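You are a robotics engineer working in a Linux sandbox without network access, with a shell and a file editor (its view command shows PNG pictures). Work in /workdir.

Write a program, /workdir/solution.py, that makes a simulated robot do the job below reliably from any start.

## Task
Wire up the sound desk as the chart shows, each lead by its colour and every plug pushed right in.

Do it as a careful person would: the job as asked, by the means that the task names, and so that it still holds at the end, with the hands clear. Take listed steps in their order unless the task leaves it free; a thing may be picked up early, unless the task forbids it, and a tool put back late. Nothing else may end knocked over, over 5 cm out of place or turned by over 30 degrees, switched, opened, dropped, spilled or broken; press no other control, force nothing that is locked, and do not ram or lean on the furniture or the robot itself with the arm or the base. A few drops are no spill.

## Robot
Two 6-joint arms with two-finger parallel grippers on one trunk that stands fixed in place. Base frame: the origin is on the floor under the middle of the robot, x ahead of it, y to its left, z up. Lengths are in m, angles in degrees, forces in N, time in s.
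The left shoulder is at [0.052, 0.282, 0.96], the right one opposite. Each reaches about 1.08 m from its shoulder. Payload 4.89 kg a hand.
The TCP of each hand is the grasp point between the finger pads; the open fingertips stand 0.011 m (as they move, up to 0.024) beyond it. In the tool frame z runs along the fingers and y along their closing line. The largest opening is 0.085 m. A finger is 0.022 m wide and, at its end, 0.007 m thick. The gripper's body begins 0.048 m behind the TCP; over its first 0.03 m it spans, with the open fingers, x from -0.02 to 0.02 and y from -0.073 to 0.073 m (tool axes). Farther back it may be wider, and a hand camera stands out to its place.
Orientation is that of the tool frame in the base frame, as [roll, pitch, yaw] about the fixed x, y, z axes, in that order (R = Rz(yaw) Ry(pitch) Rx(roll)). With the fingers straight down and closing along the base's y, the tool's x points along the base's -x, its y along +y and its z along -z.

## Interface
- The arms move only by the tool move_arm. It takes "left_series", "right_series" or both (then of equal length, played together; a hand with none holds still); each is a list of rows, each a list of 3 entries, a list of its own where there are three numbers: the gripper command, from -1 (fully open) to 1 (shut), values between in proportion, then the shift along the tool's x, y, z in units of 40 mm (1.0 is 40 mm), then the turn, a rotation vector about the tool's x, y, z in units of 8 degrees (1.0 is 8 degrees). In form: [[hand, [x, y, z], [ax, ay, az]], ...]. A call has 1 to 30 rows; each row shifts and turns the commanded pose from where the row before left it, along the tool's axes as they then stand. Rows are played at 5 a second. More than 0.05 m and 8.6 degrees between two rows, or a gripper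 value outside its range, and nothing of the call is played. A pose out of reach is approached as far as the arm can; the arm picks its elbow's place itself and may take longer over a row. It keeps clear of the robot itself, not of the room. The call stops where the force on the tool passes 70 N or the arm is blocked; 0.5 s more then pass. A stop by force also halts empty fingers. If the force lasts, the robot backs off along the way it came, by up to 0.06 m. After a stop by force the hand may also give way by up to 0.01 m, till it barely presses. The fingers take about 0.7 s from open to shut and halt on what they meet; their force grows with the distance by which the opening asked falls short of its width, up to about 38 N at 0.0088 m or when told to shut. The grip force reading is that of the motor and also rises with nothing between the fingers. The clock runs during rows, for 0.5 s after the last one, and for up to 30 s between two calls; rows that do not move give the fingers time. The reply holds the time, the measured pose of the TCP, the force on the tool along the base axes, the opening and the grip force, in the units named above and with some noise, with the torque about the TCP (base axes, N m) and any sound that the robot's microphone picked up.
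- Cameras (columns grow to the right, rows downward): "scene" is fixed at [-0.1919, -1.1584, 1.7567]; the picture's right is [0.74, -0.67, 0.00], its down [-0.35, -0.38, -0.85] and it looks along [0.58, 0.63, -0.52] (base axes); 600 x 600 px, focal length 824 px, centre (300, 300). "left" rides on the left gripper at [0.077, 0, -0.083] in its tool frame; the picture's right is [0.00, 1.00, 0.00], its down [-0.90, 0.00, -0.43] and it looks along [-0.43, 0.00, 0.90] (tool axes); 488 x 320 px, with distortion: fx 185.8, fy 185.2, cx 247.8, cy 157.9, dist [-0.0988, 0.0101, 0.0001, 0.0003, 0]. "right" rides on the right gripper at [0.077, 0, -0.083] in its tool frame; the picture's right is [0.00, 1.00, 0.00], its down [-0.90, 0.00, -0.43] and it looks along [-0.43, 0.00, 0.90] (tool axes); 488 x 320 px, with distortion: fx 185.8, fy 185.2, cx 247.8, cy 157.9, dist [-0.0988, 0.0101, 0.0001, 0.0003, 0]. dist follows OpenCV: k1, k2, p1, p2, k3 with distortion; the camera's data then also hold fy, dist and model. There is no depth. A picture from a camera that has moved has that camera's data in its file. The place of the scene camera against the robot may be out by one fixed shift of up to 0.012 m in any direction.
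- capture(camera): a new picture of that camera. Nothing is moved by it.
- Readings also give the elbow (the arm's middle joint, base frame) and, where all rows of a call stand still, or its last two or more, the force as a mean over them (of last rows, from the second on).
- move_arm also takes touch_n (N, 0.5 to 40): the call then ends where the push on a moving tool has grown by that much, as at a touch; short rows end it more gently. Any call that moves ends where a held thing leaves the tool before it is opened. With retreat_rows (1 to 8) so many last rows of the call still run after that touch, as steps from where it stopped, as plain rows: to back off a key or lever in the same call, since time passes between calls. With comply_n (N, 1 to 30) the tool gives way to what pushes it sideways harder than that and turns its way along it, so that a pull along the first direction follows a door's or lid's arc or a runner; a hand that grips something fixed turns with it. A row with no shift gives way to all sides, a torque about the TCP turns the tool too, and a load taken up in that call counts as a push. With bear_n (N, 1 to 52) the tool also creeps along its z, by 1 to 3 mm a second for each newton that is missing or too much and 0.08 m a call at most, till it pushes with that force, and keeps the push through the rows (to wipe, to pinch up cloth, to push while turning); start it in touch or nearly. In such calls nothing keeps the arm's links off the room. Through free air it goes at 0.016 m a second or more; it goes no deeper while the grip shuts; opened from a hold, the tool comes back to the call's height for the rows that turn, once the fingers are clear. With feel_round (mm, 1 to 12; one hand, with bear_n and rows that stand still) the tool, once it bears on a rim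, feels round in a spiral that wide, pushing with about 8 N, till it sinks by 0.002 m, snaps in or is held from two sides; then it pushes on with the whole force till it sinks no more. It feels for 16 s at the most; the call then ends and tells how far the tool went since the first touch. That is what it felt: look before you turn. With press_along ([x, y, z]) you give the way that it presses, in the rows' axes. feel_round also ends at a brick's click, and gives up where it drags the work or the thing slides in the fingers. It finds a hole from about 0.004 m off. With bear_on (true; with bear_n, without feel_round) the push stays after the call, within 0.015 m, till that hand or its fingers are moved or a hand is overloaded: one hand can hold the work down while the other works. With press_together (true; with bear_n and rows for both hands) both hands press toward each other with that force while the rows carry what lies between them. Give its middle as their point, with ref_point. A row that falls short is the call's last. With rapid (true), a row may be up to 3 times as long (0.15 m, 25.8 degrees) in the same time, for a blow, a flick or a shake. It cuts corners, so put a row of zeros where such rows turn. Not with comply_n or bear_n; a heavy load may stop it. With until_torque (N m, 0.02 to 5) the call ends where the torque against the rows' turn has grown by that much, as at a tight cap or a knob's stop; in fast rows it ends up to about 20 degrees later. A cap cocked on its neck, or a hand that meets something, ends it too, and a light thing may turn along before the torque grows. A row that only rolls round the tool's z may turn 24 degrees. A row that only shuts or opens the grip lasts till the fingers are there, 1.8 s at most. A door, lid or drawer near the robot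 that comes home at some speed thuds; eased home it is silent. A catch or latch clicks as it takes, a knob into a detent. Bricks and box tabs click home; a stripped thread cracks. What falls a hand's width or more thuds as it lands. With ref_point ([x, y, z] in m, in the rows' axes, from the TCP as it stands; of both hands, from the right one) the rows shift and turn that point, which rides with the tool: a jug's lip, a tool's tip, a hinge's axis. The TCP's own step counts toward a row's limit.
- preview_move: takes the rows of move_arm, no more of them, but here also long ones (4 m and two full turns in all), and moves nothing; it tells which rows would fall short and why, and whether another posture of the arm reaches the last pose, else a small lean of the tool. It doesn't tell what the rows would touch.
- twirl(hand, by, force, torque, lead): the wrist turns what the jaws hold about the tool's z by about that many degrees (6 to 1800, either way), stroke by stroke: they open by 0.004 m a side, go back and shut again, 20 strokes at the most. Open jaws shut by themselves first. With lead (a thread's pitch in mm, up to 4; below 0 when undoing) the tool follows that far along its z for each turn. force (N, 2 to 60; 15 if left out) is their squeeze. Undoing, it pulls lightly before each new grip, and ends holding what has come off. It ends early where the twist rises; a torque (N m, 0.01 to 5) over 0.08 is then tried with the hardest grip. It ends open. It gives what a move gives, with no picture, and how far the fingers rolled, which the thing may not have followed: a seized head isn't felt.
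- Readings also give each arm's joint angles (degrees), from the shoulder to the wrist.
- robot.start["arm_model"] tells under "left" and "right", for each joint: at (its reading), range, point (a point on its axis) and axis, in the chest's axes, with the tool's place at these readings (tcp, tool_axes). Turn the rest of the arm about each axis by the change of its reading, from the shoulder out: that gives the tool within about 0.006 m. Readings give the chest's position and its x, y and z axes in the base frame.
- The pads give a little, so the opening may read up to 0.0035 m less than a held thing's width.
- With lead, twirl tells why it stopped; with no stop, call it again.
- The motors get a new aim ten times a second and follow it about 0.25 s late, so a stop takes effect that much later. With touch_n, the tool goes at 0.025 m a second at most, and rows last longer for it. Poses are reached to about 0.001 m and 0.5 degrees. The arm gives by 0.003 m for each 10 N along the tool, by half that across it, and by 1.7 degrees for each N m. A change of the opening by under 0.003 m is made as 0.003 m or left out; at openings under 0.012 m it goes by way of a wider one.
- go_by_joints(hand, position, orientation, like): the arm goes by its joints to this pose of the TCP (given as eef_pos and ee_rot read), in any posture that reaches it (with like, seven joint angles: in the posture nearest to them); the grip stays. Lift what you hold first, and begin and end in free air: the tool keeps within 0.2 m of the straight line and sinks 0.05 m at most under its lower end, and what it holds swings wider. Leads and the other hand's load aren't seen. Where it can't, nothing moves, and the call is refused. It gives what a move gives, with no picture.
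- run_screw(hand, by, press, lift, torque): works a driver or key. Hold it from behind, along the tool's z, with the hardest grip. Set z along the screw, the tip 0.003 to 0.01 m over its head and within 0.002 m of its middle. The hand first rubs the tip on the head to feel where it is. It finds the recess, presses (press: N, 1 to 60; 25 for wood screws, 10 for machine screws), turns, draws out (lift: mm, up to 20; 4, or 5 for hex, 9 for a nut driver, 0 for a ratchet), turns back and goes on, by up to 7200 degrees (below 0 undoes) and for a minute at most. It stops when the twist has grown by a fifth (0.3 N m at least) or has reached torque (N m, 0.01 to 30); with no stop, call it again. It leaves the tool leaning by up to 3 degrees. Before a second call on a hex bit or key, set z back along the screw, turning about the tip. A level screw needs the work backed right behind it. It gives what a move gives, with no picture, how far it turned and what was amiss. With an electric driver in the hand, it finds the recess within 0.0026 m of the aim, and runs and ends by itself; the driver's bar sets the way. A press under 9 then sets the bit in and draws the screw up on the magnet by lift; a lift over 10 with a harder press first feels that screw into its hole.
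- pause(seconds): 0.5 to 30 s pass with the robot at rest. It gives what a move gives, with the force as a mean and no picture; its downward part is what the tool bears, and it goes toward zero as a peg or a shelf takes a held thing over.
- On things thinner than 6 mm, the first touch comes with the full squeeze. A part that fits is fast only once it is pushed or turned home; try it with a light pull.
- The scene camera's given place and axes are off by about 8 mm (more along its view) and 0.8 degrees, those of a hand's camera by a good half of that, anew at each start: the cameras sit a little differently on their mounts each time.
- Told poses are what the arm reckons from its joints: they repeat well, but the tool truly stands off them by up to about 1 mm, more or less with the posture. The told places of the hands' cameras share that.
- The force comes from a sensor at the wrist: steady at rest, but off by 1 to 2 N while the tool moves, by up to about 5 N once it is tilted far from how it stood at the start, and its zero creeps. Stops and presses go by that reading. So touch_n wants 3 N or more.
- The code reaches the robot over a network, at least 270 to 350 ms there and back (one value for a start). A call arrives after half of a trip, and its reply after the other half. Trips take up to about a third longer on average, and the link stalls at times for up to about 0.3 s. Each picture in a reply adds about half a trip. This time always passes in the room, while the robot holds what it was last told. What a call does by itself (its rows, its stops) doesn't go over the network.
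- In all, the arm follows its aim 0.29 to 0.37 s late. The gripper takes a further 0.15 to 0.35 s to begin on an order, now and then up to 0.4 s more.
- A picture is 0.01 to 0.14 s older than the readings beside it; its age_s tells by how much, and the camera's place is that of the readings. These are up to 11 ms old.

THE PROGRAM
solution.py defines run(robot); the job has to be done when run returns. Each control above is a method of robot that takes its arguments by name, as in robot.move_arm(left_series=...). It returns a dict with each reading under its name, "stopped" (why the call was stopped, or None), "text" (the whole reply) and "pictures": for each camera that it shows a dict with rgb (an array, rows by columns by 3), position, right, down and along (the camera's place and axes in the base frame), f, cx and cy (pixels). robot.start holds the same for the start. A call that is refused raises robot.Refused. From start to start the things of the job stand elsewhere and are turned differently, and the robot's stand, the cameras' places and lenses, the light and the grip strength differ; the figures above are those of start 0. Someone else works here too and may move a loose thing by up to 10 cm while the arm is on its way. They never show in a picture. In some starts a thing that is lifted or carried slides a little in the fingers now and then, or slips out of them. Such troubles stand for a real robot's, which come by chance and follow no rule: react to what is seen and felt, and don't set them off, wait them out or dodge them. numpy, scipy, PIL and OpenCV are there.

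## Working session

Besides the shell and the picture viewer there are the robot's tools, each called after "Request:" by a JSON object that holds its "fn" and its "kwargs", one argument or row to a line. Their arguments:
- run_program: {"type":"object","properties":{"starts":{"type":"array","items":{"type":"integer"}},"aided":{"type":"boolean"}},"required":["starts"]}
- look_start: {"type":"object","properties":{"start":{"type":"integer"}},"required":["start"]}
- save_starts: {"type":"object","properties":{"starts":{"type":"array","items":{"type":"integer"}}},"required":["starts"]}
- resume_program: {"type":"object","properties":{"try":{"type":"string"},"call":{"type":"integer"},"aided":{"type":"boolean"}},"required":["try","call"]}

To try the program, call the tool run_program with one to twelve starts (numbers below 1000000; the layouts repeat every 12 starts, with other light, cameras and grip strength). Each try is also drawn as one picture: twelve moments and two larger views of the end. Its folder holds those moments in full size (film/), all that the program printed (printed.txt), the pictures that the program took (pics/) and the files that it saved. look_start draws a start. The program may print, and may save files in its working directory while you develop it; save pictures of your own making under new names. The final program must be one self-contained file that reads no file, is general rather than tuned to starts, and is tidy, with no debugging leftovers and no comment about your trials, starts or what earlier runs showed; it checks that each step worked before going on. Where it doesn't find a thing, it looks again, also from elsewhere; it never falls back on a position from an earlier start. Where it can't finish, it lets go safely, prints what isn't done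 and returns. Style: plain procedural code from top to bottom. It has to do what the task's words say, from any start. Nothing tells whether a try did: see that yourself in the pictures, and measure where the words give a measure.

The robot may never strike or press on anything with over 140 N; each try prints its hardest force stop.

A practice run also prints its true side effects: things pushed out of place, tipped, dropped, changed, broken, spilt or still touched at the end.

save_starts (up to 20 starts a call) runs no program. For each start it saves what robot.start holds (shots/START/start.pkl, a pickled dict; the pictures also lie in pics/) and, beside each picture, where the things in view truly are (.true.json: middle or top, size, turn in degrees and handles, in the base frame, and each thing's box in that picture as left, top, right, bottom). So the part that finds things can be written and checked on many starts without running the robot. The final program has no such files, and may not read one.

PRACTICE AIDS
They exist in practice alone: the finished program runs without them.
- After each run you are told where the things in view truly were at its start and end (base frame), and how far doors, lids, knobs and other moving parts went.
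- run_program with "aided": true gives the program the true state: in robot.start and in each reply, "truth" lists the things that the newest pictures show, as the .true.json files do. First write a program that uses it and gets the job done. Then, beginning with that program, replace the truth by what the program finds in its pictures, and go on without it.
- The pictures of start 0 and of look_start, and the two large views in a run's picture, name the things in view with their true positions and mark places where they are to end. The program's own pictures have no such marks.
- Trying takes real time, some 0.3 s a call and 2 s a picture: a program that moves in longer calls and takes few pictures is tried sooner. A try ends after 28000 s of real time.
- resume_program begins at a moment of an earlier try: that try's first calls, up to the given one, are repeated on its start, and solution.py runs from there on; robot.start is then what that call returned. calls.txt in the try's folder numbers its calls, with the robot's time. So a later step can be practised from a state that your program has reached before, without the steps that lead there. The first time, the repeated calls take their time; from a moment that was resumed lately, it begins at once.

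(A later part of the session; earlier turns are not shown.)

```bash
cd /workdir && ls runs/027_start8320; awk '$1+0>1225 && $1+0<1400' runs/027_start8320/log.txt | cut -c1-260 | head -120
```

```text
calls.txt
data.pkl
film
film.png
log.txt
pics
printed.txt
solution.py
1225.2   #626 push_home r [817.  -10.2 788.7] [ 0.7 10.  -0.2] err [0. 0. 0.] F [0.2, 0.5, 0.4] M 0.02 w 0.0109   
1226.6   #627 press r [819.8 -10.8 788.4] [ 0.7 10.  -0.2] err [-0.2 -0.6 -0.3] F [0.8, 0.9, 0.2] M 0.1 w 0.0109   
1227.9   #628 press r [821.8  -9.6 788.4] [ 0.7  9.7 -0.2] err [-1.   1.1  0.1] F [-4.4, 0.7, 1.3] M 0.12 w 0.0109   
1229.2   #629 press r [822.2  -9.5 788.2] [ 0.7  9.4 -0.2] err [-2.6 -0.  -0.5] F [-11.8, -0.2, 2.6] M 0.18 w 0.0113   
1230.4   #630 press r [822.4  -9.4 788.2] [ 0.7  8.9 -0.3] err [-2.8  0.2 -0.7] F [-19.9, -1.4, 2.8] M 0.39 w 0.0113   
1231.7   #631 press r [822.7  -9.2 788.3] [ 0.5  8.4 -0.4] err [-2.7  0.6 -0.8] F [-28.8, -1.6, 2.0] M 0.5 w 0.0113   
1232.9   #632 press r [821.7 -10.5 789.1] [ 0.7  9.7 -0.1] err [ 9.2 -1.2  0.8] F [-2.1, 1.5, -0.9] M 0.11 w 0.0113   
1232.9 PRESS 29 N False short -0.3
1234.1   #633 push_home r [816.2 -10.7 790. ] [ 0.7 10.  -0.1] err [ 0.5 -0.1  0.9] F [0.2, 0.2, 0.9] M 0.04 w 0.0109   
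1236.2   #634 let_go r [816.1 -10.6 789.9] [ 0.7 10.  -0.1] err [0. 0. 0.] F [0.2, 0.9, 0.7] M 0.04 w 0.0242   
1238.1   #635 let_go r [816.  -10.6 910.9] [ 0.7 10.  -0.1] err [-0.1  0.   0.4] F [0.5, 1.0, 0.1] M 0.06 w 0.0242   
1240.1   #636 look_at_box r [780.8 -27.2 855.1] [ 0.3 20.  -0. ] err [-0.  -0.4 -0.4] F [0.3, -0.3, 0.9] M 0.06 w 0.085   
1242.6   #638 look_at_box r [780.8 -77.  855.8] [-0.2 20.   0. ] err [-0.  -0.2  0.3] F [0.0, 0.9, 0.8] M 0.04 w 0.085   
1242.6     fit 0.87
1242.6     fit 0.87
1242.6     fit 0.84
1242.6 BOX 2 [865.821 -31.3   774.52    1.174   0.575] cpu 1.1
1242.6 STANDOUT 4 -0.0005
1246.5   #640 secure r [815.8 -53.1 818.3] [ 1.  10.3  0. ] err [-0.8  0.2 -0. ] F [0.2, 0.2, 1.0] M 0.03 w 0.0296   
1248.5   #641 push_home r [815.8 -53.2 818.4] [ 1.1 10.   0.4] err [0. 0. 0.] F [-0.1, 0.2, 0.3] M -0.01 w 0.0195   
1250.2   #642 push_home r [817.3 -53.4 788.2] [ 1.   9.9 -0.3] err [ 0.7 -0.1 -0.1] F [1.4, 0.3, 0.6] M 0.21 w 0.0195   
1252.0   #643 push_home r [817.1 -53.1 788.2] [ 1.5  9.9 -0.3] err [0. 0. 0.] F [1.0, 0.5, 0.3] M 0.14 w 0.0109   
1253.4   #644 press r [819.9 -53.5 788. ] [ 1.5  9.9 -0.3] err [-0.2 -0.5 -0.2] F [-0.1, 1.2, 0.3] M 0.01 w 0.0109   
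1254.7   #645 press r [822.2 -53.  788.2] [ 1.5  9.7 -0.4] err [-0.7  0.3  0.2] F [-4.3, -0.2, 0.1] M 0.16 w 0.0109   
1255.9   #646 press r [822.6 -52.9 788.2] [ 1.6  9.3 -0.4] err [-2.6  0.2 -0. ] F [-13.1, -0.6, 1.6] M 0.25 w 0.0109   
1257.3   #647 press r [822.6 -52.6 788. ] [ 1.7  8.8 -0.4] err [-3.   0.4 -0.7] F [-20.7, -0.6, 1.5] M 0.38 w 0.0113   
1258.6   #648 press r [822.8 -52.4 787.9] [ 1.7  8.5 -0.5] err [-2.5  0.3 -0.7] F [-28.5, -2.5, 2.5] M 0.52 w 0.0113   
1259.8   #649 press r [821.6 -53.1 788.8] [ 1.5  9.8 -0.3] err [ 9.1 -0.4  0.9] F [-0.6, 0.9, -0.6] M 0.01 w 0.0109   
1259.8 PRESS 30 N False short 0.5
1261.1   #650 push_home r [815.7 -53.3 789.9] [ 1.5 10.  -0.3] err [ 0.1 -0.   1.1] F [1.1, 0.9, 0.1] M 0.15 w 0.0109   
1263.1   #651 let_go r [815.6 -53.3 789.6] [ 1.5  9.9 -0.3] err [0. 0. 0.] F [1.0, 0.7, -0.2] M 0.13 w 0.0238   
1265.0   #652 let_go r [815.5 -53.4 910.1] [ 1.5 10.  -0.3] err [-0.1 -0.1 -0.4] F [0.1, -0.1, 0.1] M 0.02 w 0.0238   
1267.1   #653 look_at_box r [780.8 -69.5 855.4] [-0.2 19.9  0.1] err [-0.  -0.2 -0.1] F [0.1, 0.8, 0.4] M 0.03 w 0.085   
1269.5   #655 look_at_box r [ 780.8 -118.8  856.2] [-0.2 19.9  0.1] err [-0.   0.5  0.7] F [0.3, 1.2, 0.0] M 0.02 w 0.085   
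1269.5     fit 0.85
1269.5     fit 0.54
1269.5     fit 0.50
1269.5 BOX 2 [865.998 -30.948 774.512   0.337   0.312] cpu 0.5
1269.5 STANDOUT 5 -0.0005
1272.8   #657 secure r [816.3 -95.  817.9] [ 0.3 10.1 -0.5] err [-0.4 -0.8 -0.3] F [-0.1, 0.0, 0.8] M 0.0 w 0.0296   
1274.7   #658 push_home r [816.3 -95.  817.9] [ 0.3 10.1 -0.5] err [0. 0. 0.] F [0.2, 0.4, 0.4] M 0.04 w 0.0195   
1276.2   #659 push_home r [817.3 -94.2 788.3] [ 0.2 10.1  0.2] err [0.6 0.  0.1] F [0.7, 0.7, 1.2] M 0.11 w 0.0195   
1278.1   #660 push_home r [817.3 -94.3 788.4] [ 0.2 10.2  0.2] err [0. 0. 0.] F [0.3, 0.6, 1.2] M 0.07 w 0.0109   
1279.3   #661 press r [820.3 -93.8 788.5] [ 0.2 10.1  0.2] err [0.  0.5 0.1] F [0.7, 0.5, 1.4] M 0.11 w 0.0109   
1280.6   #662 press r [821.9 -93.8 788.3] [ 0.2 10.   0.2] err [-1.4  0.  -0.2] F [-4.5, 0.4, 1.3] M 0.08 w 0.0113   
1281.8   #663 press r [822.3 -93.7 788.1] [0.3 9.6 0.1] err [-2.6  0.1 -0.3] F [-12.0, 0.5, 2.7] M 0.18 w 0.0117   
1283.1   #664 press r [822.7 -93.9 788. ] [0.2 9.2 0. ] err [-2.6 -0.2 -0.7] F [-19.7, -1.4, 2.3] M 0.23 w 0.0121   
1284.4   #665 press r [823.  -93.8 788. ] [ 0.2  8.6 -0. ] err [-2.7  0.6 -0.6] F [-29.1, -1.1, 1.7] M 0.52 w 0.0121   
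1286.0   #666 press r [821.9 -94.2 788.8] [0.5 9.9 0.3] err [ 9.2 -0.4  0.8] F [-1.3, 0.5, 0.2] M 0.19 w 0.0117   stopped in row 1 (right hand): the held thing left the tool; the commanded pose is now the
1286.0 PRESS 29 N False short 0.3
1287.3   #667 push_home r [815.6 -94.5 789. ] [ 0.5 10.1  0.3] err [-0.3 -0.3  0.2] F [0.9, 0.3, 0.3] M 0.14 w 0.0105   stopped in row 1 (right hand): the held thing left the tool; the commanded pose is now the
1289.4   #668 let_go r [815.5 -94.4 789.2] [ 0.5 10.1  0.3] err [0. 0. 0.] F [1.4, 0.2, 0.4] M 0.2 w 0.0238   
1291.2   #669 let_go r [815.1 -94.3 910.8] [ 0.5 10.1  0.3] err [-0.4  0.1  0.3] F [0.4, 0.2, 0.1] M 0.05 w 0.0238   
1293.3   #670 look_at_box r [ 782.1 -130.   855.4] [ 0.1 19.9  0.2] err [ 0.3  0.1 -0.1] F [0.5, -0.2, 1.1] M 0.1 w 0.085   
1295.8   #672 look_at_box r [ 781.9 -180.1  855.3] [ 0.  20.2 -0.2] err [ 0.1 -0.  -0.2] F [0.6, 1.2, -0.1] M 0.06 w 0.085   
1295.8     fit 0.87
1295.8     fit 0.81
1295.8     fit 0.37
1295.8 BOX 3 [ 866.83  -196.606  773.992    0.492    0.328] cpu 0.7
1295.8 STANDOUT 6 -0.001
1299.2   #674 secure r [ 816.7 -154.9  818.5] [ 0.6 10.   0. ] err [-0.6  0.1  0.3] F [0.2, 0.3, 0.9] M 0.03 w 0.0304   
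1301.2   #675 push_home r [ 816.7 -155.   818.6] [ 0.6 10.   0. ] err [0. 0. 0.] F [0.0, 0.2, 1.0] M 0.02 w 0.0203   
1302.9   #676 push_home r [ 817.7 -154.9  788.2] [ 0.6 10.   0. ] err [ 0.4  0.1 -0. ] F [1.1, 0.8, 1.2] M 0.17 w 0.0203   
1304.7   #677 push_home r [ 817.6 -154.9  788. ] [ 0.1 10.  -0. ] err [0. 0. 0.] F [0.7, 0.1, 1.0] M 0.12 w 0.0105   
1306.0   #678 press r [ 820.4 -155.   787.9] [ 0.1 10.  -0. ] err [-0.2 -0.1 -0.1] F [-0.2, 0.5, 1.1] M -0.01 w 0.0105   
1307.2   #679 press r [ 822.1 -154.7  787.6] [ 0.1  9.7 -0.1] err [-1.3  0.2 -0.3] F [-6.5, 0.2, 0.6] M 0.12 w 0.0105   
1308.5   #680 press r [ 822.5 -154.7  787.5] [ 0.1  9.4 -0.1] err [-2.6 -0.1 -0.1] F [-12.6, 0.4, 2.1] M 0.24 w 0.0105   
1309.7   #681 press r [ 822.9 -154.5  787.8] [ 0.1  8.9 -0.2] err [-2.6  0.1 -0.2] F [-22.7, -1.8, 3.1] M 0.42 w 0.0105   
1311.0   #682 press r [ 823.  -154.5  787.8] [ 0.1  8.5 -0.2] err [-2.1  0.4 -0.9] F [-28.2, -2.4, 2.3] M 0.46 w 0.0105   
1312.3   #683 press r [ 821.6 -154.7  789. ] [0.1 9.9 0. ] err [ 8.7 -0.2  1.2] F [-1.4, 1.3, -0.4] M 0.04 w 0.0105   
1312.3 PRESS 29 N False short 0.7
1313.5   #684 push_home r [ 816.1 -155.5  789.6] [ 0.1 10.1  0. ] err [ 0.5 -0.8  0.6] F [0.7, 0.8, 0.6] M 0.11 w 0.0105   
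1315.6   #685 let_go r [ 816.  -155.5  789.6] [ 0.1 10.  -0. ] err [0. 0. 0.] F [0.9, 0.6, 0.4] M 0.13 w 0.0242   
1317.4   #686 let_go r [ 815.7 -155.3  910.7] [ 0.1 10.1  0. ] err [-0.3  0.2  0.2] F [0.7, 0.2, 0.3] M 0.1 w 0.0246   
1319.5   #687 look_at_box r [ 782.  -171.2  855.3] [ 0.1 19.7 -0.2] err [ 0.2  0.4 -0.2] F [0.3, 0.5, 1.6] M 0.09 w 0.085   
1321.9   #689 look_at_box r [ 781.4 -221.6  855.5] [ 0.1 20.1  0.2] err [-0.4  0.  -0. ] F [1.3, 0.9, 0.6] M 0.19 w 0.085   
1321.9     fit 0.87
1321.9     fit 0.49
1321.9     fit 0.37
1321.9 BOX 3 [ 866.178 -196.513  774.274    0.61     0.246] cpu 0.6
1321.9 STANDOUT 7 -0.0005
1325.2   #691 secure r [ 816.3 -197.9  817.9] [ 0.4 10.1  0.1] err [-0.2 -0.9 -0.4] F [0.0, 0.3, 1.2] M 0.02 w 0.03   
1327.2   #692 push_home r [ 816.3 -197.9  817.9] [ 0.4 10.1  0.1] err [0. 0. 0.] F [0.0, -0.1, 1.1] M 0.03 w 0.0199   
1328.7   #693 push_home r [ 817.  -196.3  788.8] [ 0.9 10.1  0.1] err [0.5 0.7 0.5] F [0.5, 0.3, 1.4] M 0.1 w 0.0199   
1330.8   #694 push_home r [ 816.9 -196.5  788.8] [ 0.9  9.9 -0.1] err [0. 0. 0.] F [0.1, 0.3, 1.7] M 0.04 w 0.0101   
1332.1   #695 press r [ 819.6 -196.8  788.9] [ 0.9  9.8 -0.1] err [-0.3 -0.3  0.1] F [-0.1, 0.1, 0.5] M 0.0 w 0.0101   
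1333.3   #696 press r [ 821.7 -196.6  788.2] [ 0.9  9.7 -0.1] err [-0.9  0.2 -0.4] F [-3.5, 0.2, 1.0] M 0.05 w 0.0101   
1334.6   #697 press r [ 822.1 -196.4  788.1] [ 0.9  9.4 -0.2] err [-2.6  0.2  0. ] F [-10.4, -1.1, 2.6] M 0.2 w 0.0105   
1335.8   #698 press r [ 822.4 -196.2  788. ] [ 0.8  8.8 -0.2] err [-2.7  0.5 -0.5] F [-18.5, -2.0, 2.9] M 0.41 w 0.0105   
1337.1   #699 press r [ 822.7 -196.3  787.8] [ 0.8  8.3 -0.2] err [-2.7  0.4 -0.8] F [-30.0, -0.4, 4.8] M 0.55 w 0.0105   
1338.3   #700 press r [ 821.5 -197.5  789.1] [ 0.9  9.8 -0.1] err [ 9.3 -1.1  1.3] F [0.6, 1.1, 0.2] M 0.1 w 0.0101   
1338.3 PRESS 30 N False short 0.6
1339.6   #701 push_home r [ 815.7 -197.2  788.8] [ 0.9  9.9 -0.1] err [ 0.2  0.4 -0.3] F [1.1, 0.7, 1.0] M 0.17 w 0.0101   
1341.6   #702 let_go r [ 815.7 -197.1  788.8] [ 0.9  9.9 -0.1] err [0. 0. 0.] F [1.0, 0.8, 0.7] M 0.15 w 0.0242   
1343.5   #703 let_go r [ 815.1 -197.5  910.6] [ 0.9  9.9 -0.1] err [-0.6 -0.4  0.1] F [-0.4, 0.5, -0.3] M -0.06 w 0.0242   
1345.6   #704 look_at_box r [ 781.1 -213.7  855.7] [-0.1 20.   0. ] err [-0.1 -0.2  0.2] F [0.2, 0.1, 1.2] M 0.08 w 0.085   
1348.0   #706 look_at_box r [ 781.7 -263.8  855.9] [-0.1 20.   0. ] err [ 0.5 -0.3  0.4] F [-0.1, 0.8, 0.5] M 0.0 w 0.085   
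1348.0     fit 0.85
1348.0     fit 0.58
1348.0     fit 0.50
1348.0 BOX 3 [ 865.536 -196.318  774.862    0.938    0.381] cpu 0.6
1348.0 STANDOUT 8 -0.0015
1351.3   #708 secure r [ 816.6 -238.8  818.1] [ 0.9 10.   0. ] err [-0.9  0.3 -0.5] F [-0.6, -0.2, 1.0] M -0.07 w 0.0304   
1353.4   #709 push_home r [ 816.6 -238.8  818.1] [ 0.9 10.   0. ] err [0. 0. 0.] F [-0.5, 0.1, 0.6] M -0.07 w 0.0203   
1354.8   #710 push_home r [ 818.2 -238.8  788.7] [ 0.9 10.   0. ] err [0.7 0.3 0.1] F [0.4, 0.6, 1.1] M 0.07 w 0.0203   
1356.9   #711 push_home r [ 818.2 -239.   788.5] [ 0.9 10.   0. ] err [0. 0. 0.] F [0.4, 0.6, 1.2] M 0.08 w 0.0105   
1358.1   #712 press r [ 821.3 -238.8  788.6] [ 0.9 10.   0. ] err [0.1 0.2 0.1] F [-0.1, 0.5, 0.5] M -0.03 w 0.0105   
1359.4   #713 press r [ 821.8 -239.   788.2] [0.9 9.7 0. ] err [-2.5 -0.2 -0.2] F [-7.3, -0.2, 1.6] M 0.17 w 0.0105   
1360.7   #714 press r [ 822.2 -238.8  788.1] [ 0.9  9.2 -0.1] err [-2.6  0.3 -0.3] F [-15.2, -0.9, 2.9] M 0.32 w 0.0105   
1361.9   #715 press r [ 822.6 -238.7  788.4] [1.  8.7 0. ] err [-2.6  0.4 -0.4] F [-25.1, 0.4, 3.6] M 0.55 w 0.0109   
1363.2   #716 press r [ 822.7 -238.7  788.4] [ 0.9  8.4 -0. ] err [-1.4 -0.1 -1. ] F [-28.6, -1.2, 2.7] M 0.45 w 0.0109   
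1364.4   #717 press r [ 821.5 -239.1  789.8] [ 0.9  9.8 -0. ] err [ 9.  -0.2  1.4] F [-0.9, 1.0, -1.3] M 0.08 w 0.0105   
1364.4 PRESS 29 N False short 0.6
1365.7   #718 push_home r [ 815.8 -239.5  790.2] [ 0.9 10.   0. ] err [ 0.3 -0.3  0.4] F [0.3, 0.9, 0.5] M 0.05 w 0.0105   
1368.0   #719 let_go r [ 815.7 -239.3  790.2] [ 0.9 10.   0. ] err [0. 0. 0.] F [0.4, 0.3, 0.8] M 0.06 w 0.0246   
1369.8   #720 let_go r [ 815.3 -239.5  910.3] [ 0.9 10.   0. ] err [-0.4 -0.2 -0.2] F [0.6, 0.1, 0.0] M 0.07 w 0.0246   
1371.9   #721 look_at_box r [ 781.3 -287.8  855.6] [ 0.5 19.9  0.2] err [ 0.4 -0.4  0.1] F [0.5, 0.8, 1.2] M 0.11 w 0.085   
1374.3   #723 look_at_box r [ 780.5 -337.   855.7] [-0.1 20.2 -0.2] err [-0.4  0.4  0.2] F [-0.2, 0.4, 0.9] M 0.01 w 0.085   
1374.3     fit 0.82
1374.3     fit 0.44
```

```bash
cd /workdir && awk '$1+0>1368 && $1+0<1470' runs/027_start8320/log.txt | cut -c1-220 | head -100; grep -n "def plug_standout" -A32 src/*.py
```

```text
1369.8   #720 let_go r [ 815.3 -239.5  910.3] [ 0.9 10.   0. ] err [-0.4 -0.2 -0.2] F [0.6, 0.1, 0.0] M 0.07 w 0.0246   
1371.9   #721 look_at_box r [ 781.3 -287.8  855.6] [ 0.5 19.9  0.2] err [ 0.4 -0.4  0.1] F [0.5, 0.8, 1.2] M 0.11 w 0.085   
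1374.3   #723 look_at_box r [ 780.5 -337.   855.7] [-0.1 20.2 -0.2] err [-0.4  0.4  0.2] F [-0.2, 0.4, 0.9] M 0.01 w 0.085   
1374.3     fit 0.82
1374.3     fit 0.44
1374.3     fit 0.33
1374.3 BOX 4 [ 866.54  -312.406  774.057    0.56     0.575] cpu 0.4
1374.3 STANDOUT 9 -0.0015
1377.5   #725 secure r [ 817.9 -313.   817.5] [ 0.4 10.   0. ] err [ 0.1 -0.1 -0.6] F [0.4, 0.3, 0.4] M 0.05 w 0.03   
1379.5   #726 push_home r [ 817.9 -313.   817.6] [ 0.4 10.   0. ] err [0. 0. 0.] F [0.2, 0.4, 0.3] M 0.01 w 0.0199   
1381.0   #727 push_home r [ 817.6 -313.   788.8] [ 0.4 10.   0. ] err [-0.2 -0.1  0.7] F [0.7, 0.4, 1.5] M 0.13 w 0.0199   
1383.0   #728 push_home r [ 817.6 -313.   788.7] [ 0.4 10.   0. ] err [0. 0. 0.] F [0.8, 0.6, 1.3] M 0.13 w 0.0109   
1384.3   #729 press r [ 820.5 -313.2  788.7] [0.4 9.9 0. ] err [-0.1 -0.2  0. ] F [0.3, 0.4, 1.0] M 0.05 w 0.0109   
1385.5   #730 press r [ 822.1 -312.9  788.4] [0.4 9.6 0. ] err [-1.4  0.3 -0.2] F [-6.9, 0.2, 1.1] M 0.14 w 0.0109   
1386.8   #731 press r [ 822.5 -312.9  788. ] [0.4 9.4 0. ] err [-2.6  0.1 -0.5] F [-11.8, 1.0, 2.9] M 0.27 w 0.0117   
1388.7   #732 press r [ 830.4 -312.5  789.8] [ 0.5  9.6 -0.1] err [4.9 0.2 1.2] F [0.0, 0.5, 0.8] M -0.04 w 0.0183   
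1390.0   #733 press r [ 830.3 -312.8  789.4] [ 0.7 10.2 -0.1] err [ 0.2 -0.3 -0.4] F [1.5, 2.2, 2.1] M -0.12 w 0.0137   
1390.0 PRESS 1 N False short -8.0
1391.3   #734 push_home r [ 826.2 -313.3  789.9] [ 0.6 10.5 -0.2] err [ 1.9 -0.4  0.5] F [8.3, 0.6, 0.9] M -0.17 w 0.0137   
1393.7   #735 let_go r [ 826.1 -313.3  789.9] [ 0.6 10.5 -0.2] err [0. 0. 0.] F [0.1, 0.6, 0.4] M 0.02 w 0.0238   
1395.6   #736 let_go r [ 824.  -313.3  910. ] [ 0.6  9.8 -0.1] err [-2.1  0.  -0.5] F [0.4, 0.4, 0.4] M 0.06 w 0.0238   
1398.7   #737 look_down l [755.3 219.2 971.3] [ 0.  -5.9 -0.1] err [-0.   0.1  0.8] F [0.5, -0.2, -0.1] M 0.08 w 0.0   
1398.7 STEP {'colour': 'purple', 'hand': 'right', 'grip': [0.691, -0.286, 0.748, -103.062], 'from_plug': 0.2, 'is_plug': False, 'socket': None, 'rest': None, 'cost': 16.74, 'spot': [0.816, -0.335, 0.748, -110.0]} cpu 0.3
1405.1   #740 pick_up r [ 690.8 -286.6  834.3] [-103.2    0.1   -0.1] err [-0.3 -0.5  0.3] F [0.3, 0.0, 1.5] M 0.04 w 0.0129   
1408.2   #742 pick_up r [ 696.1 -270.   780.1] [-127.5   -0.2   -0.1] err [-0.9 -0.  -0.9] F [0.6, 0.6, 0.5] M 0.09 w 0.0129   
1410.8   #743 pick_up r [ 697.  -269.6  764.1] [-127.5    0.1    0.2] err [0.  0.4 6.1] F [0.2, 0.4, 2.0] M 0.02 w 0.0129 {'touch_n': 3}  stopped in row 8 (right hand): the force on the tool changed by as much as was ask
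1412.0   #744 pick_up r [ 697.1 -269.4  765.2] [-127.5    0.2    0.2] err [0.1 0.6 0.3] F [0.0, 0.2, 1.3] M 0.0 w 0.0129   
1414.1   #745 pick_up r [ 697.9 -270.3  765.3] [-127.9    0.1   -0.1] err [0. 0. 0.] F [0.8, 0.4, 0.3] M 0.06 w 0.0031   
1418.0   #746 take_step r [ 699.1 -269.9  828.6] [-127.9   -0.    -0.1] err [-117.1   64.9  -65.2] F [2.5, 0.3, 0.1] M 0.0 w 0.0031 {'touch_n': 5}  stopped in row 4 (right hand): the force on the tool changed by as much 
1418.0 FAIL take_step a move was stopped: stopped in row 4 (right hand): the force on the tool changed by as much as was asked; the commanded pose now lies on the row's line, as far along as the tool got
1421.1   #747 let_go r [ 690.9 -281.5  775.2] [-102.9    8.2    0.2] err [-1.3 -0.4  0.6] F [-0.4, 0.5, 2.1] M 0.05 w 0.0031   
1423.2   #748 let_go r [ 691.4 -281.   765.3] [-102.9    7.9   -0.3] err [-0.8  0.1  2.7] F [-0.6, 0.4, 3.0] M 0.0 w 0.0031 {'touch_n': 3}  stopped in row 5 (right hand): the force on the tool changed by as much as was a
1425.3   #749 let_go r [ 691.2 -281.1  765.4] [-102.9    7.9   -0.3] err [0. 0. 0.] F [0.0, 0.7, 2.2] M 0.06 w 0.0246   
1427.2   #750 let_go r [ 690.7 -281.7  910.5] [-102.9    7.8   -0.2] err [-0.5 -0.6 -0. ] F [0.1, 0.4, 0.7] M 0.02 w 0.0246   
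1431.6   #751 look_down l [765.2 269.1 970.8] [ 0.  -6.  -0.2] err [-0.1 -0.   0.3] F [-0.2, 0.4, -0.1] M -0.06 w 0.0   
1431.6 STEP {'colour': 'purple', 'hand': 'right', 'grip': [0.664, -0.287, 0.748, 83.66], 'from_plug': 0.18, 'is_plug': False, 'socket': None, 'rest': None, 'cost': 9.37, 'spot': [0.774, -0.146, 0.748, 130.0]} cpu 0.3
1437.8   #754 pick_up r [ 663.5 -286.9  834.2] [83.7 -0.2  0.3] err [-0.5 -0.1  0.2] F [0.7, 0.6, 1.2] M 0.12 w 0.0129   
1440.5   #756 pick_up r [ 668.6 -268.   781.2] [74.5  0.2 -0.4] err [ 0.7 -0.4  0.2] F [0.2, 0.2, 1.0] M 0.03 w 0.0129   
1442.7   #757 pick_up r [ 668.1 -267.3  768. ] [74.5 -0.1 -0.1] err [ 0.2  0.3 10. ] F [-0.3, 0.8, 2.6] M -0.01 w 0.0129 {'touch_n': 3}  stopped in row 7 (right hand): the force on the tool changed by as much as was aske
1442.7 FAIL pick_up the fingers came down on something at the purple lead
1442.7 FAIL take_step the fingers came down on something at the purple lead
1444.8   #758 let_go r [ 668.1 -267.4  768.2] [74.5 -0.2 -0.1] err [0. 0. 0.] F [-0.1, 0.5, 1.7] M 0.06 w 0.0242   
1446.6   #759 let_go r [ 668.1 -268.5  910.3] [74.5 -0.1 -0.2] err [ 0.  -1.1 -0.2] F [0.3, 0.8, 0.6] M 0.04 w 0.0242   
1450.3   #760 look_down l [765.3 169.  970.6] [-0.  -6.   0.1] err [-0.  -0.1  0.1] F [0.2, 0.1, 0.3] M 0.02 w 0.0   
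1450.3 STEP {'colour': 'purple', 'hand': 'right', 'grip': [0.815, -0.239, 0.748, -4.132], 'from_plug': 0, 'is_plug': True, 'socket': 9, 'rest': None, 'cost': 8.04} cpu 0.3
1455.3   #763 look_at_box r [ 781.5 -287.   855. ] [-0.  20.1  0. ] err [-0.   0.4 -0.5] F [0.1, 0.4, 0.8] M 0.04 w 0.085   
1457.7   #765 look_at_box r [ 782.1 -337.5  855.4] [-0.1 20.1  0. ] err [ 0.6 -0.1 -0.1] F [0.0, 0.5, 0.6] M 0.02 w 0.085   
1457.7     fit 0.80
1457.7     fit 0.33
1457.7     fit 0.79
1457.7 BOX 4 [ 850.007 -309.832  773.701   -2.522    0.751] cpu 0.6
1461.2   #767 back_up r [ 821.  -309.8  790.9] [ 0.4 19.8  0. ] err [-1.   0.2 -0.1] F [0.5, 0.2, 1.3] M 0.12 w 0.0304   
1462.4   #768 press r [ 823.9 -310.3  791.1] [ 0.4 19.8  0. ] err [-0.1 -0.5  0.2] F [0.2, 0.4, 0.4] M 0.02 w 0.0304   
1463.7   #769 press r [ 827.4 -309.7  791.1] [ 0.4 19.8  0. ] err [0.5 0.5 0.2] F [-0.1, -0.2, 0.7] M 0.0 w 0.0304   
1465.2   #770 press r [ 829.3 -309.7  791. ] [ 0.4 19.7  0. ] err [-1.1  0.1  0. ] F [-2.5, 0.9, 0.9] M 0.07 w 0.0304   
1466.5   #771 press r [ 830.4 -309.3  791.4] [ 0.2 19.5  0. ] err [-1.9  0.2  0.5] F [-9.1, -0.9, 4.3] M 0.08 w 0.0308   
1467.7   #772 press r [ 834.  -309.7  792.1] [ 0.2 19.6 -0.1] err [ 0.6 -0.2 -0.2] F [-7.3, 1.0, 4.0] M 0.12 w 0.0308   
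1468.9   #773 press r [ 836.9 -309.6  792.4] [ 0.2 19.5 -0.1] err [-0.1 -0.1 -0.5] F [-7.9, 0.9, 2.9] M 0.02 w 0.0308   
src/e_leads.py:176:def plug_standout(job, views, socket):
src/e_leads.py-177-    """How far the plug in a socket stands out from home, or None if no plug shows there."""
src/e_leads.py-178-    seat, colour = seated_plug(job, socket), job["chart"][socket]
src/e_leads.py-179-    forward, readings = direction(seat[3]), []
src/e_leads.py-180-    outs, offsets = np.arange(-0.004, 0.026, 0.0005), np.r_[-7:-1, 1:9] / 1000
src/e_leads.py-181-    for view in views:
src/e_leads.py-182-        sight = np.cross(forward, np.cross(view["eye"] - seat[:3], forward))
src/e_leads.py-183-        line = (seat[:3] + 0.0045 * sight / np.linalg.norm(sight)
src/e_leads.py-184-                + (offsets - outs[:, None] - BARREL_END)[..., None] * forward)
src/e_leads.py-185-        if sample(view, unhidden(view), line).min() < 1:
src/e_leads.py-186-            continue
src/e_leads.py-187-        white = job["white"][view["hand"]]
src/e_leads.py-188-        barrel = sample(view, colour_maps(view["rgb"], white)[colour], line[:, 6:]).mean(1)
src/e_leads.py-189-        boot = sample(view, (view["rgb"] / white).max(2), line[:, :6]).mean(1)
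src/e_leads.py-190-        bright = sample(view, (view["rgb"] / white).max(2), line[:, 6:]).mean(1)
src/e_leads.py-191-        score = barrel * (1 - boot / np.maximum(bright, 0.05))
src/e_leads.py-192-        readings.append((score.max(), outs[score.argmax()]))
src/e_leads.py-193-    score, out = max(readings, default=(0, None))
src/e_leads.py-194-    return out if score > 0.42 else None
```

```bash
cd /workdir && cat src/f_plan.py; cat src/e_leads.py
```

```text
# ---------------------------------------------------------------- choosing the next step
# A grip is a plug, or a point of a cord with the cord's heading there. A step names the hand
# and its grip, the socket or the spot that this goes to, and, if the whole lead is to be
# lifted, the resting place of its other plug.

def plug_pose(plug, tilt=GRIP_TILT):
    """The pose in which the fingertips hold a plug by its barrel."""
    pose = np.r_[plug, tilt, 0]
    pose[:3] += axes_of(pose) @ [0.0024, 0, -0.0196]
    return pose


def grip_pose(step, grip):
    return plug_pose(grip) if step["is_plug"] else np.r_[grip + [0, 0, 0.0165, 0], 0, 0]


def hanging_pose(job, point):
    """The pose in which a lead hangs from its plug, with the other pin on the table at a point."""
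    return np.r_[point[0] + HANGING_BEHIND, point[1], job["table"] + HANGING_LENGTH, 0, 50, 0]


def landing_of(rest):
    """Where the pin of a hanging plug has to come down for that plug to come to rest there."""
    return rest[:3] + 0.06 * direction(rest[3])


def pushing_pose(job, socket):
    """The pose in which the fingertips stand behind the barrel of a plug that is right in."""
    return moved(along(np.r_[seated_plug(job, socket), 10, 0], -0.0292), z=0.014)


def reaches_socket(job, hand, socket):
    return reaches(hand, along(pushing_pose(job, socket), 0.008))[0]


def grip_opening(step):
    return PLUG_OPENING if step["is_plug"] else CORD_OPENING


def hand_points(step):
    """Points that outline the gripper and its camera, with the fingers ready to grip."""
    pose, half = grip_pose(step, step["grip"]), grip_opening(step) / 2
    sections = [(0.011, half + 0.007, 0.017), (0.017, half + 0.032, -0.027), (0.02, 0.05, -0.041),
                (0.05, 0.04, -0.08), (0.05, 0.045, -0.18)]
    rings = [corners_of(np.linspace(-x, x, 5), np.linspace(-y, y, 7), (z,)) for x, y, z in sections]
    outline = np.vstack([*np.linspace(rings[:-1], rings[1:], 5).reshape(-1, 35, 3),
                         corners_of((0.05, 0.105), (-0.03, 0, 0.03), (-0.06,))])
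    return pose[:3] + outline @ axes_of(pose).T


def hand_fits(job, step):
    """Whether the gripper stays clear of the boxes and of the plugs that sit in them."""
    hand = hand_points(step)
    gaps = [np.linalg.norm(hand[:, None] - plug_points(seated_plug(job, socket), last=0), axis=2)
            for socket in job["seated"]]
    return min(gap.min() for gap in gaps + [box_gap(job, hand)]) > LEAST_ROOM


def other_leads(leads, own):
    return np.vstack([lead["points"] for colour, lead in leads.items() if colour != own]
                     + [np.zeros((1, 3))])


def finger_room(leads, step):
    """The gap between the gripper and all of the leads that it is not meant to take hold of."""
    grip, own = step["grip"], leads[step["colour"]]["points"]
    ahead, aside = (abs((own - grip[:3]) @ direction(grip[3] + turn)) for turn in (0, 90))
    rest = own[(aside > 0.012) | (ahead > 0.05)]
    things = cKDTree(np.vstack([rest, other_leads(leads, step["colour"])]))
    return things.query(hand_points(step))[0].min()


def spot_cost(job, clutter, plug):
    """How bad a place is for a plug to lie in: near other leads, the boxes or an edge."""
    points = plug_points(plug)
    room = min(clutter.query(points)[0].min(), box_gap(job, points).min() - 0.04)
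    margin = table_margin(job, points).min()
    return 4 * max(1 - room / 0.06, 0) ** 2 + 8 * max(1 - margin / 0.06, 0) ** 2


def beside(job, socket, other, angle, distance):
    """A lying plug in front of a socket, towards the side of its lead's other socket."""
    seat = seated_plug(job, socket)
    heading = wrap(180 - angle * np.sign(socket_at(job, other)[1] - seat[1]))
    x, y, _ = seat[:3] + distance * direction(heading)
    return np.array([x, y, job["table"] + BARREL_RADIUS, heading])


def can_finish(job, plug, socket):
    """Whether one and the same hand reaches a lying plug and its socket."""
    return any(reaches(hand, moved(plug_pose(plug), z=0.12))[0]
               and reaches_socket(job, hand, socket) for hand in SIDE)


def as_settled(rest):
    """Where a laid-out plug ends up, once the cord has drawn it round towards its socket."""
    side, angle = np.sign(rest[3]), 180 - abs(rest[3])
    return rest - [0.02, side * 0.002 * (angle - 45), 0, side * 0.62 * angle]


def first_ends(job, clutter, colour, hand):
    """The ways in which a hand can lay out a loose lead and plug in the end that it holds."""
    for socket, other in permutations(sockets_of(job, colour)[1]):
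        for angle in range(55, 80, 5):
            rest = beside(job, socket, other, angle, LAID_LENGTH)
            if (reaches_socket(job, hand, socket) and can_finish(job, as_settled(rest), other)
                    and reaches(hand, hanging_pose(job, landing_of(rest)))[0]):
                cost = spot_cost(job, clutter, as_settled(rest)) + spot_cost(job, clutter, rest) / 3
                yield {"cost": cost + abs(angle - 60) / 50, "socket": socket, "rest": rest}


def hand_overs(job, clutter, colour, hand):
    """The ways in which a hand can lay out a loose lead for the other hand to plug in."""
    partner = partner_of(hand)
    later = min((way["cost"] for way in first_ends(job, clutter, colour, partner)), default=9)
    for x in job["low"][0] + np.arange(0.05, 0.2, 0.02):
        for y in np.arange(-0.15, 0.16, 0.05):
            spot = np.array([x, y, job["table"] + BARREL_RADIUS, 90 * SIDE[partner]])
            rest = np.r_[spot[:3] - LINKS * LINK * direction(spot[3]), -spot[3]]
            if (reaches(hand, [plug_pose(spot), hanging_pose(job, landing_of(rest))]).all()
                    and reaches(partner, plug_pose(spot))[0]):
                cost = spot_cost(job, clutter, spot) + spot_cost(job, clutter, rest) / 2
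                yield {"cost": 1 + later + cost + abs(y), "spot": spot, "rest": rest}


def shifts(job, clutter, step):
    """The ways of moving a grip so that its plug comes to lie free, and nearer to its socket."""
    filled, empty = sockets_of(job, step["colour"])
    grip, slack = step["grip"], LAID_LENGTH - step["from_plug"]
    if filled:
        spots = [beside(job, filled[0], empty[0], angle, share * slack)
                 for angle in range(-70, 80, 10) for share in (0.7, 0.85, 1)]
    else:
        spots = [np.array([job["low"][0] + x, grip[1] + y, grip[2], grip[3]])
                 for x in (0.07, 0.1, 0.13) for y in (-0.1, -0.05, 0, 0.05, 0.1)]
    for spot in spots:
        plug = spot + np.r_[step["from_plug"] * direction(spot[3]), 0]
        if reaches(step["hand"], grip_pose(step, spot))[0] and table_margin(job, spot) > 0.03:
            useless = bool(filled) and not can_finish(job, plug, empty[0])
            way, turn = np.linalg.norm((spot - grip)[:2]), (spot - grip)[3]
            yield {"cost": 6 + spot_cost(job, clutter, plug) + 3 * useless + 2 * (way < 0.04)
                   + way + (turn / 80) ** 2 + 10 * step["from_plug"], "spot": spot}


def grips_of(job, picture, leads, colour):
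    """The loose plugs of a lead and places on its cord, each with its distance from the plug."""
    grips, filled = [], sockets_of(job, colour)[0]
    ends = [(plug, False) for plug in leads[colour]["plugs"]]
    for plug, seated in ends or [(seated_plug(job, socket), True) for socket in filled]:
        start = np.r_[plug[:2], job["table"] + BARREL_RADIUS] - LINK / 3 * direction(plug[3])
        cord = trace_cord(picture, colour, start, plug[3] + 180)
        grips += [] if seated else [(plug, 0)]
        for index in range(15 if seated else 3, min(len(cord) - 1, 33 if seated else 16), 2):
            length = (index + 2) * LINK / 6
            heading = heading_of(cord[index - 1] - cord[index + 1]) + 180 * seated
            grips.append((np.r_[cord[index], wrap(heading)],
                          LINKS * LINK - length if seated else length))
    return grips


def overlay_cost(job, leads, step):
    """How near to a grip another lead lies across this one, and would be lifted with it."""
    colour = step["colour"]
    own = leads[colour]["points"]
    crossed = own[cKDTree(other_leads(leads, colour)[:, :2]).query(own[:, :2])[0] < 0.005]
    if colour == job["uppermost"] or len(crossed) == 0:
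        return 0
    return 6 * max(1 - np.linalg.norm(crossed - step["grip"][:3], axis=1).min() / 0.2, 0)


def steps_for(job, picture, leads, colour):
    """Every step that can be taken with a lead, each with a cost."""
    filled, empty = sockets_of(job, colour)
    clutter = cKDTree(other_leads(leads, colour))
    for (grip, from_plug), hand in product(grips_of(job, picture, leads, colour), SIDE):
        step = {"colour": colour, "hand": hand, "grip": grip, "from_plug": from_plug,
                "is_plug": from_plug == 0, "socket": None, "rest": None}
        if not (reaches(hand, moved(grip_pose(step, grip), z=0.09))[0] and hand_fits(job, step)):
            continue
        cost = np.interp(finger_room(leads, step), (0.001, LEAST_ROOM, 0.012), (8, 2, 0))
        cost += 10 * (grip[0] - job["low"][0]) * (not filled)
        cost += sum(4 + 2 * (failed["hand"] == hand) for failed in job["failed"]
                    if failed["colour"] == colour
                    and np.linalg.norm((failed["grip"] - grip)[:2]) < 0.02)
        if step["is_plug"] and not filled:
            cost += overlay_cost(job, leads, step)
            ways = [*first_ends(job, clutter, colour, hand),
                    *hand_overs(job, clutter, colour, hand)]
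        elif step["is_plug"] and reaches_socket(job, hand, empty[0]):
            ways = [{"cost": abs(grip[1] - 0.2 * SIDE[hand]), "socket": empty[0]}]
        else:
            ways = shifts(job, clutter, step)
        for way in ways:
            yield {**step, **way, "cost": cost + way["cost"]}


def choose_step(job, picture):
    """The cheapest step; a lead that has been begun is finished before another is touched."""
    leads = leads_in(job, picture)
    steps = [dict(step, cost=step["cost"] + 8 * (colour != job["uppermost"]))
             for colour in HUES if sockets_of(job, colour)[1]
             for step in steps_for(job, picture, leads, colour)]
    return min(steps, key=lambda step: step["cost"], default=None)


# ---------------------------------------------------------------- leads
# A plug is [x, y, z, heading]: the middle of its barrel, and where its pin points.

def level_grid(job, low, high, cell):
    """Points over a rectangle of the table, at the height of a lying plug's axis."""
    xs, ys = np.meshgrid(np.arange(low[0], high[0], cell), np.arange(low[1], high[1], cell),
                         indexing="ij")
    return np.stack([xs, ys, np.full_like(xs, job["table"] + BARREL_RADIUS)], -1)


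def table_border(view, start, heading):
    """Where the table's top ends, going from a point on it along a heading."""
    far, aside = np.meshgrid(np.arange(0, 0.6, 0.001), np.linspace(-0.12, 0.12, 41))
    grid = start + far[..., None] * direction(heading) + aside[..., None] * direction(heading + 90)
    profile = np.percentile(sample(view, view["rgb"].mean(2), grid), 70, axis=0)
    profile = profile[:np.flatnonzero(profile > 0)[-1] - 10]
    drop = profile[:-6] - profile[6:]
    return grid[20, 3 + drop.argmax() if drop.max() > 0.1 * np.median(profile) else len(drop)]


def measure_table(job, views):
    """Find the table's near edge and its sides, and the colour that each camera gives its top."""
    fronts, sides = [], []
    for view in views:
        start = np.array([job["rail"][0] - 0.15, view["eye"][1], job["table"]])
        fronts.append(table_border(view, start, 180)[0])
        sides.append(table_border(view, start, 90 * SIDE[view["hand"]])[1])
        top = sample(view, view["rgb"], level_grid(job, start - 0.1, start + 0.1, 0.002))
        job["white"][view["hand"]] = np.median(top, axis=(0, 1))
    job["low"] = np.array([max(fronts), min(sides)])
    job["high"] = np.array([job["rail"][0] + 0.2, max(sides)])


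def table_margin(job, points):
    """How far each point lies inside the table's edges."""
    return np.minimum(points[..., :2] - job["low"], job["high"] - points[..., :2]).min(-1)


def seated_plug(job, socket):
    heading = job["places"][SOCKETS[socket][0]][3]
    return np.r_[socket_at(job, socket) - BARREL_END * direction(heading), heading]


def plug_points(plug, first=-BOOT_END, last=PIN_END):
    """Points that cover a stretch of a plug."""
    ahead, aside = np.meshgrid(np.linspace(first, last, 12), (-0.006, 0.006))
    return (plug[:3] + ahead.reshape(-1, 1) * direction(plug[3])
            + aside.reshape(-1, 1) * direction(plug[3] + 90))


def table_picture(job, views, low, high, cell):
    """The lead colours and the brightness on a rectangle of the table, as seen from above."""
    grid = level_grid(job, low, high, cell)
    bodies = [box_corners(job, box) for box in range(len(BOXES))]
    bodies += [plug_points(seated_plug(job, socket), -BARREL_END, BARREL_END) + [0, 0, rise]
               for socket in job["seated"] for rise in (-0.004, 0.006)]
    eyes = np.full(grid.shape, 9.0)
    layers = {name: np.zeros(grid.shape[:2], np.float32) for name in [*HUES, "grey"]}
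    for view in views:
        eye, hidden = view["eye"], np.zeros(grid.shape[:2], np.uint8)
        for body in bodies:
            spread = (eye[2] - grid[0, 0, 2]) / np.maximum(eye[2] - body[:, 2:], 0.01)
            cells = (eye + (body - eye) * spread - grid[0, 0])[:, 1::-1] / cell
            cv2.fillConvexPoly(hidden, cv2.convexHull(cells.round().astype(np.int32)), 1)
        hidden = cv2.dilate(hidden, np.ones((round(0.003 / cell) * 2 + 1,) * 2, np.uint8))
        nearest = np.linalg.norm(grid - eye, axis=2) < np.linalg.norm(grid - eyes, axis=2)
        take = (nearest & (hidden == 0) & (sample(view, unhidden(view), grid) > 0.99)
                & (table_margin(job, grid) > 0.002) & ((grid - eye) @ view["axes"][:, 2] > 0.02))
        white = job["white"][view["hand"]]
        maps = colour_maps(view["rgb"], white)
        maps["grey"] = (view["rgb"].mean(2) / white.mean()).astype(np.float32)
        for name, layer in layers.items():
            layer[take] = sample(view, maps[name], grid)[take]
        eyes[take] = eye
    return {"grid": grid, "cell": cell, "eyes": eyes, "layers": layers}


def value_at(picture, layer, points):
    cells = (points - picture["grid"][0, 0])[..., :2] / picture["cell"]
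    return map_coordinates(picture["layers"][layer], np.moveaxis(cells, -1, 0), order=1)


def fit_plug(picture, colour, point):
    """The plug whose barrel best fits a blob of its colour, and how well it fits."""
    ahead, aside = np.meshgrid(np.linspace(-0.024, 0.024, 33), np.linspace(-0.014, 0.014, 21))
    shape = standard(np.clip((0.019 - abs(ahead)) / 0.004, 0, 1)
                     * np.clip((0.0095 - abs(aside)) / 0.003, 0, 1))
    units = np.array([0.001, 0.001, 4])

    def match(guess):
        x, y, heading = guess * units
        points = ([x, y, 0] + ahead[..., None] * direction(heading)
                  + aside[..., None] * direction(heading + 90))
        return (standard(value_at(picture, colour, points)) * shape).sum()

    guess = max((np.r_[point[:2], heading] / units for heading in range(0, 180, 15)), key=match)
    best = minimize(lambda guess: -match(guess), guess, method="Nelder-Mead",
                    options={"initial_simplex": guess + np.eye(4, 3), "xatol": 0.05, "fatol": 1e-4})
    x, y, heading = best.x * units
    centre = np.array([x, y, point[2]])

    def tail(heading):
        """How well a dark boot and the cord show behind a plug that points this way."""
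        boot = centre - np.linspace(0.018, 0.023, 4)[:, None] * direction(heading)
        fan = direction(heading + np.linspace(-30, 30, 9))[:, None]
        cord = boot[-1] - np.linspace(0.005, 0.03, 12)[:, None] * fan
        brightness = value_at(picture, "grey", boot).mean()
        return value_at(picture, colour, cord).mean(1).max() - brightness

    return -best.fun, np.r_[centre, wrap(max(heading, heading + 180, key=tail))]


def find_plugs(picture, colour, count):
    """Up to so many plugs of a colour, the clearest first."""
    blobs = cv2.GaussianBlur(picture["layers"][colour], (0, 0), 0.005 / picture["cell"])
    found = []
    for _ in range(4 * count):
        row, column = np.unravel_index(blobs.argmax(), blobs.shape)
        if blobs[row, column] < 0.45:
            break
        cv2.circle(blobs, (int(column), int(row)), round(0.02 / picture["cell"]), 0, -1)
        match, plug = fit_plug(picture, colour, picture["grid"][row, column])
        if match > 0.7 and all(np.linalg.norm((plug - other)[:2]) > 0.012 for _, other in found):
            found.append((match, plug))
    return [plug for _, plug in sorted(found, key=lambda entry: -entry[0])[:count]]


def trace_cord(picture, colour, point, heading):
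    """Points along a cord, a sixth of a link apart, for as far as it can be followed."""
    points, misses, turns = [point], 0, np.arange(-32, 33, 4)
    while len(points) <= 6 * LINKS - 2 and misses < 4:
        fan = direction(heading + turns)
        ahead = points[-1] + np.linspace(0.004, 0.022, 10)[:, None, None] * fan
        seen = np.average(value_at(picture, colour, ahead), axis=0, weights=np.linspace(2, 1, 10))
        best = (seen - abs(turns) / 300).argmax()
        misses = misses + 1 if seen[best] < 0.2 else 0
        heading += turns[best]
        points.append(points[-1] + LINK / 6 * direction(heading))
    return np.array(points[:len(points) - misses])


def cord_points(job, picture, colour):
    """Where a colour lies on the table; a cord is raised near a plug that is plugged in."""
    _, patches, sizes, _ = cv2.connectedComponentsWithStats(
        (picture["layers"][colour] > 0.3).astype(np.uint8))
    shown = (patches > 0) & (sizes[patches, cv2.CC_STAT_AREA] * picture["cell"] ** 2 > 2e-5)
    seen, eyes = picture["grid"][shown], picture["eyes"][shown]
    points = seen
    ends = [seated_plug(job, socket) for socket in job["seated"] if job["chart"][socket] == colour]
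    for _ in range(2 if ends else 0):
        distance = np.min([np.linalg.norm((points - end[:3])[:, :2], axis=1) for end in ends], 0)
        height = np.interp(distance, (0.06, 0.17), (SOCKET_HEIGHT - BARREL_RADIUS, 0))
        points = seen + (eyes - seen) * (height / (eyes - seen)[:, 2])[:, None]
    return np.vstack([points] + [plug_points(end, -0.04, BARREL_END) for end in ends])


def sockets_of(job, colour):
    """The filled and the empty sockets that the chart gives to a colour."""
    sockets = [socket for socket in range(len(SOCKETS)) if job["chart"][socket] == colour]
    return ([socket for socket in sockets if socket in job["seated"]],
            [socket for socket in sockets if socket not in job["seated"]])


def leads_in(job, picture):
    """For each colour, its loose plugs and all points that its lead covers."""
    leads = {}
    for colour in HUES:
        plugs = find_plugs(picture, colour, len(sockets_of(job, colour)[1]))
        points = [cord_points(job, picture, colour)] + [plug_points(plug) for plug in plugs]
        leads[colour] = {"plugs": plugs, "points": np.vstack(points)}
    return leads


def plug_standout(job, views, socket):
    """How far the plug in a socket stands out from home, or None if no plug shows there."""
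    seat, colour = seated_plug(job, socket), job["chart"][socket]
    forward, readings = direction(seat[3]), []
    outs, offsets = np.arange(-0.004, 0.026, 0.0005), np.r_[-7:-1, 1:9] / 1000
    for view in views:
        sight = np.cross(forward, np.cross(view["eye"] - seat[:3], forward))
        line = (seat[:3] + 0.0045 * sight / np.linalg.norm(sight)
                + (offsets - outs[:, None] - BARREL_END)[..., None] * forward)
        if sample(view, unhidden(view), line).min() < 1:
            continue
        white = job["white"][view["hand"]]
        barrel = sample(view, colour_maps(view["rgb"], white)[colour], line[:, 6:]).mean(1)
        boot = sample(view, (view["rgb"] / white).max(2), line[:, :6]).mean(1)
        bright = sample(view, (view["rgb"] / white).max(2), line[:, 6:]).mean(1)
        score = barrel * (1 - boot / np.maximum(bright, 0.05))
        readings.append((score.max(), outs[score.argmax()]))
    score, out = max(readings, default=(0, None))
    return out if score > 0.42 else None
```

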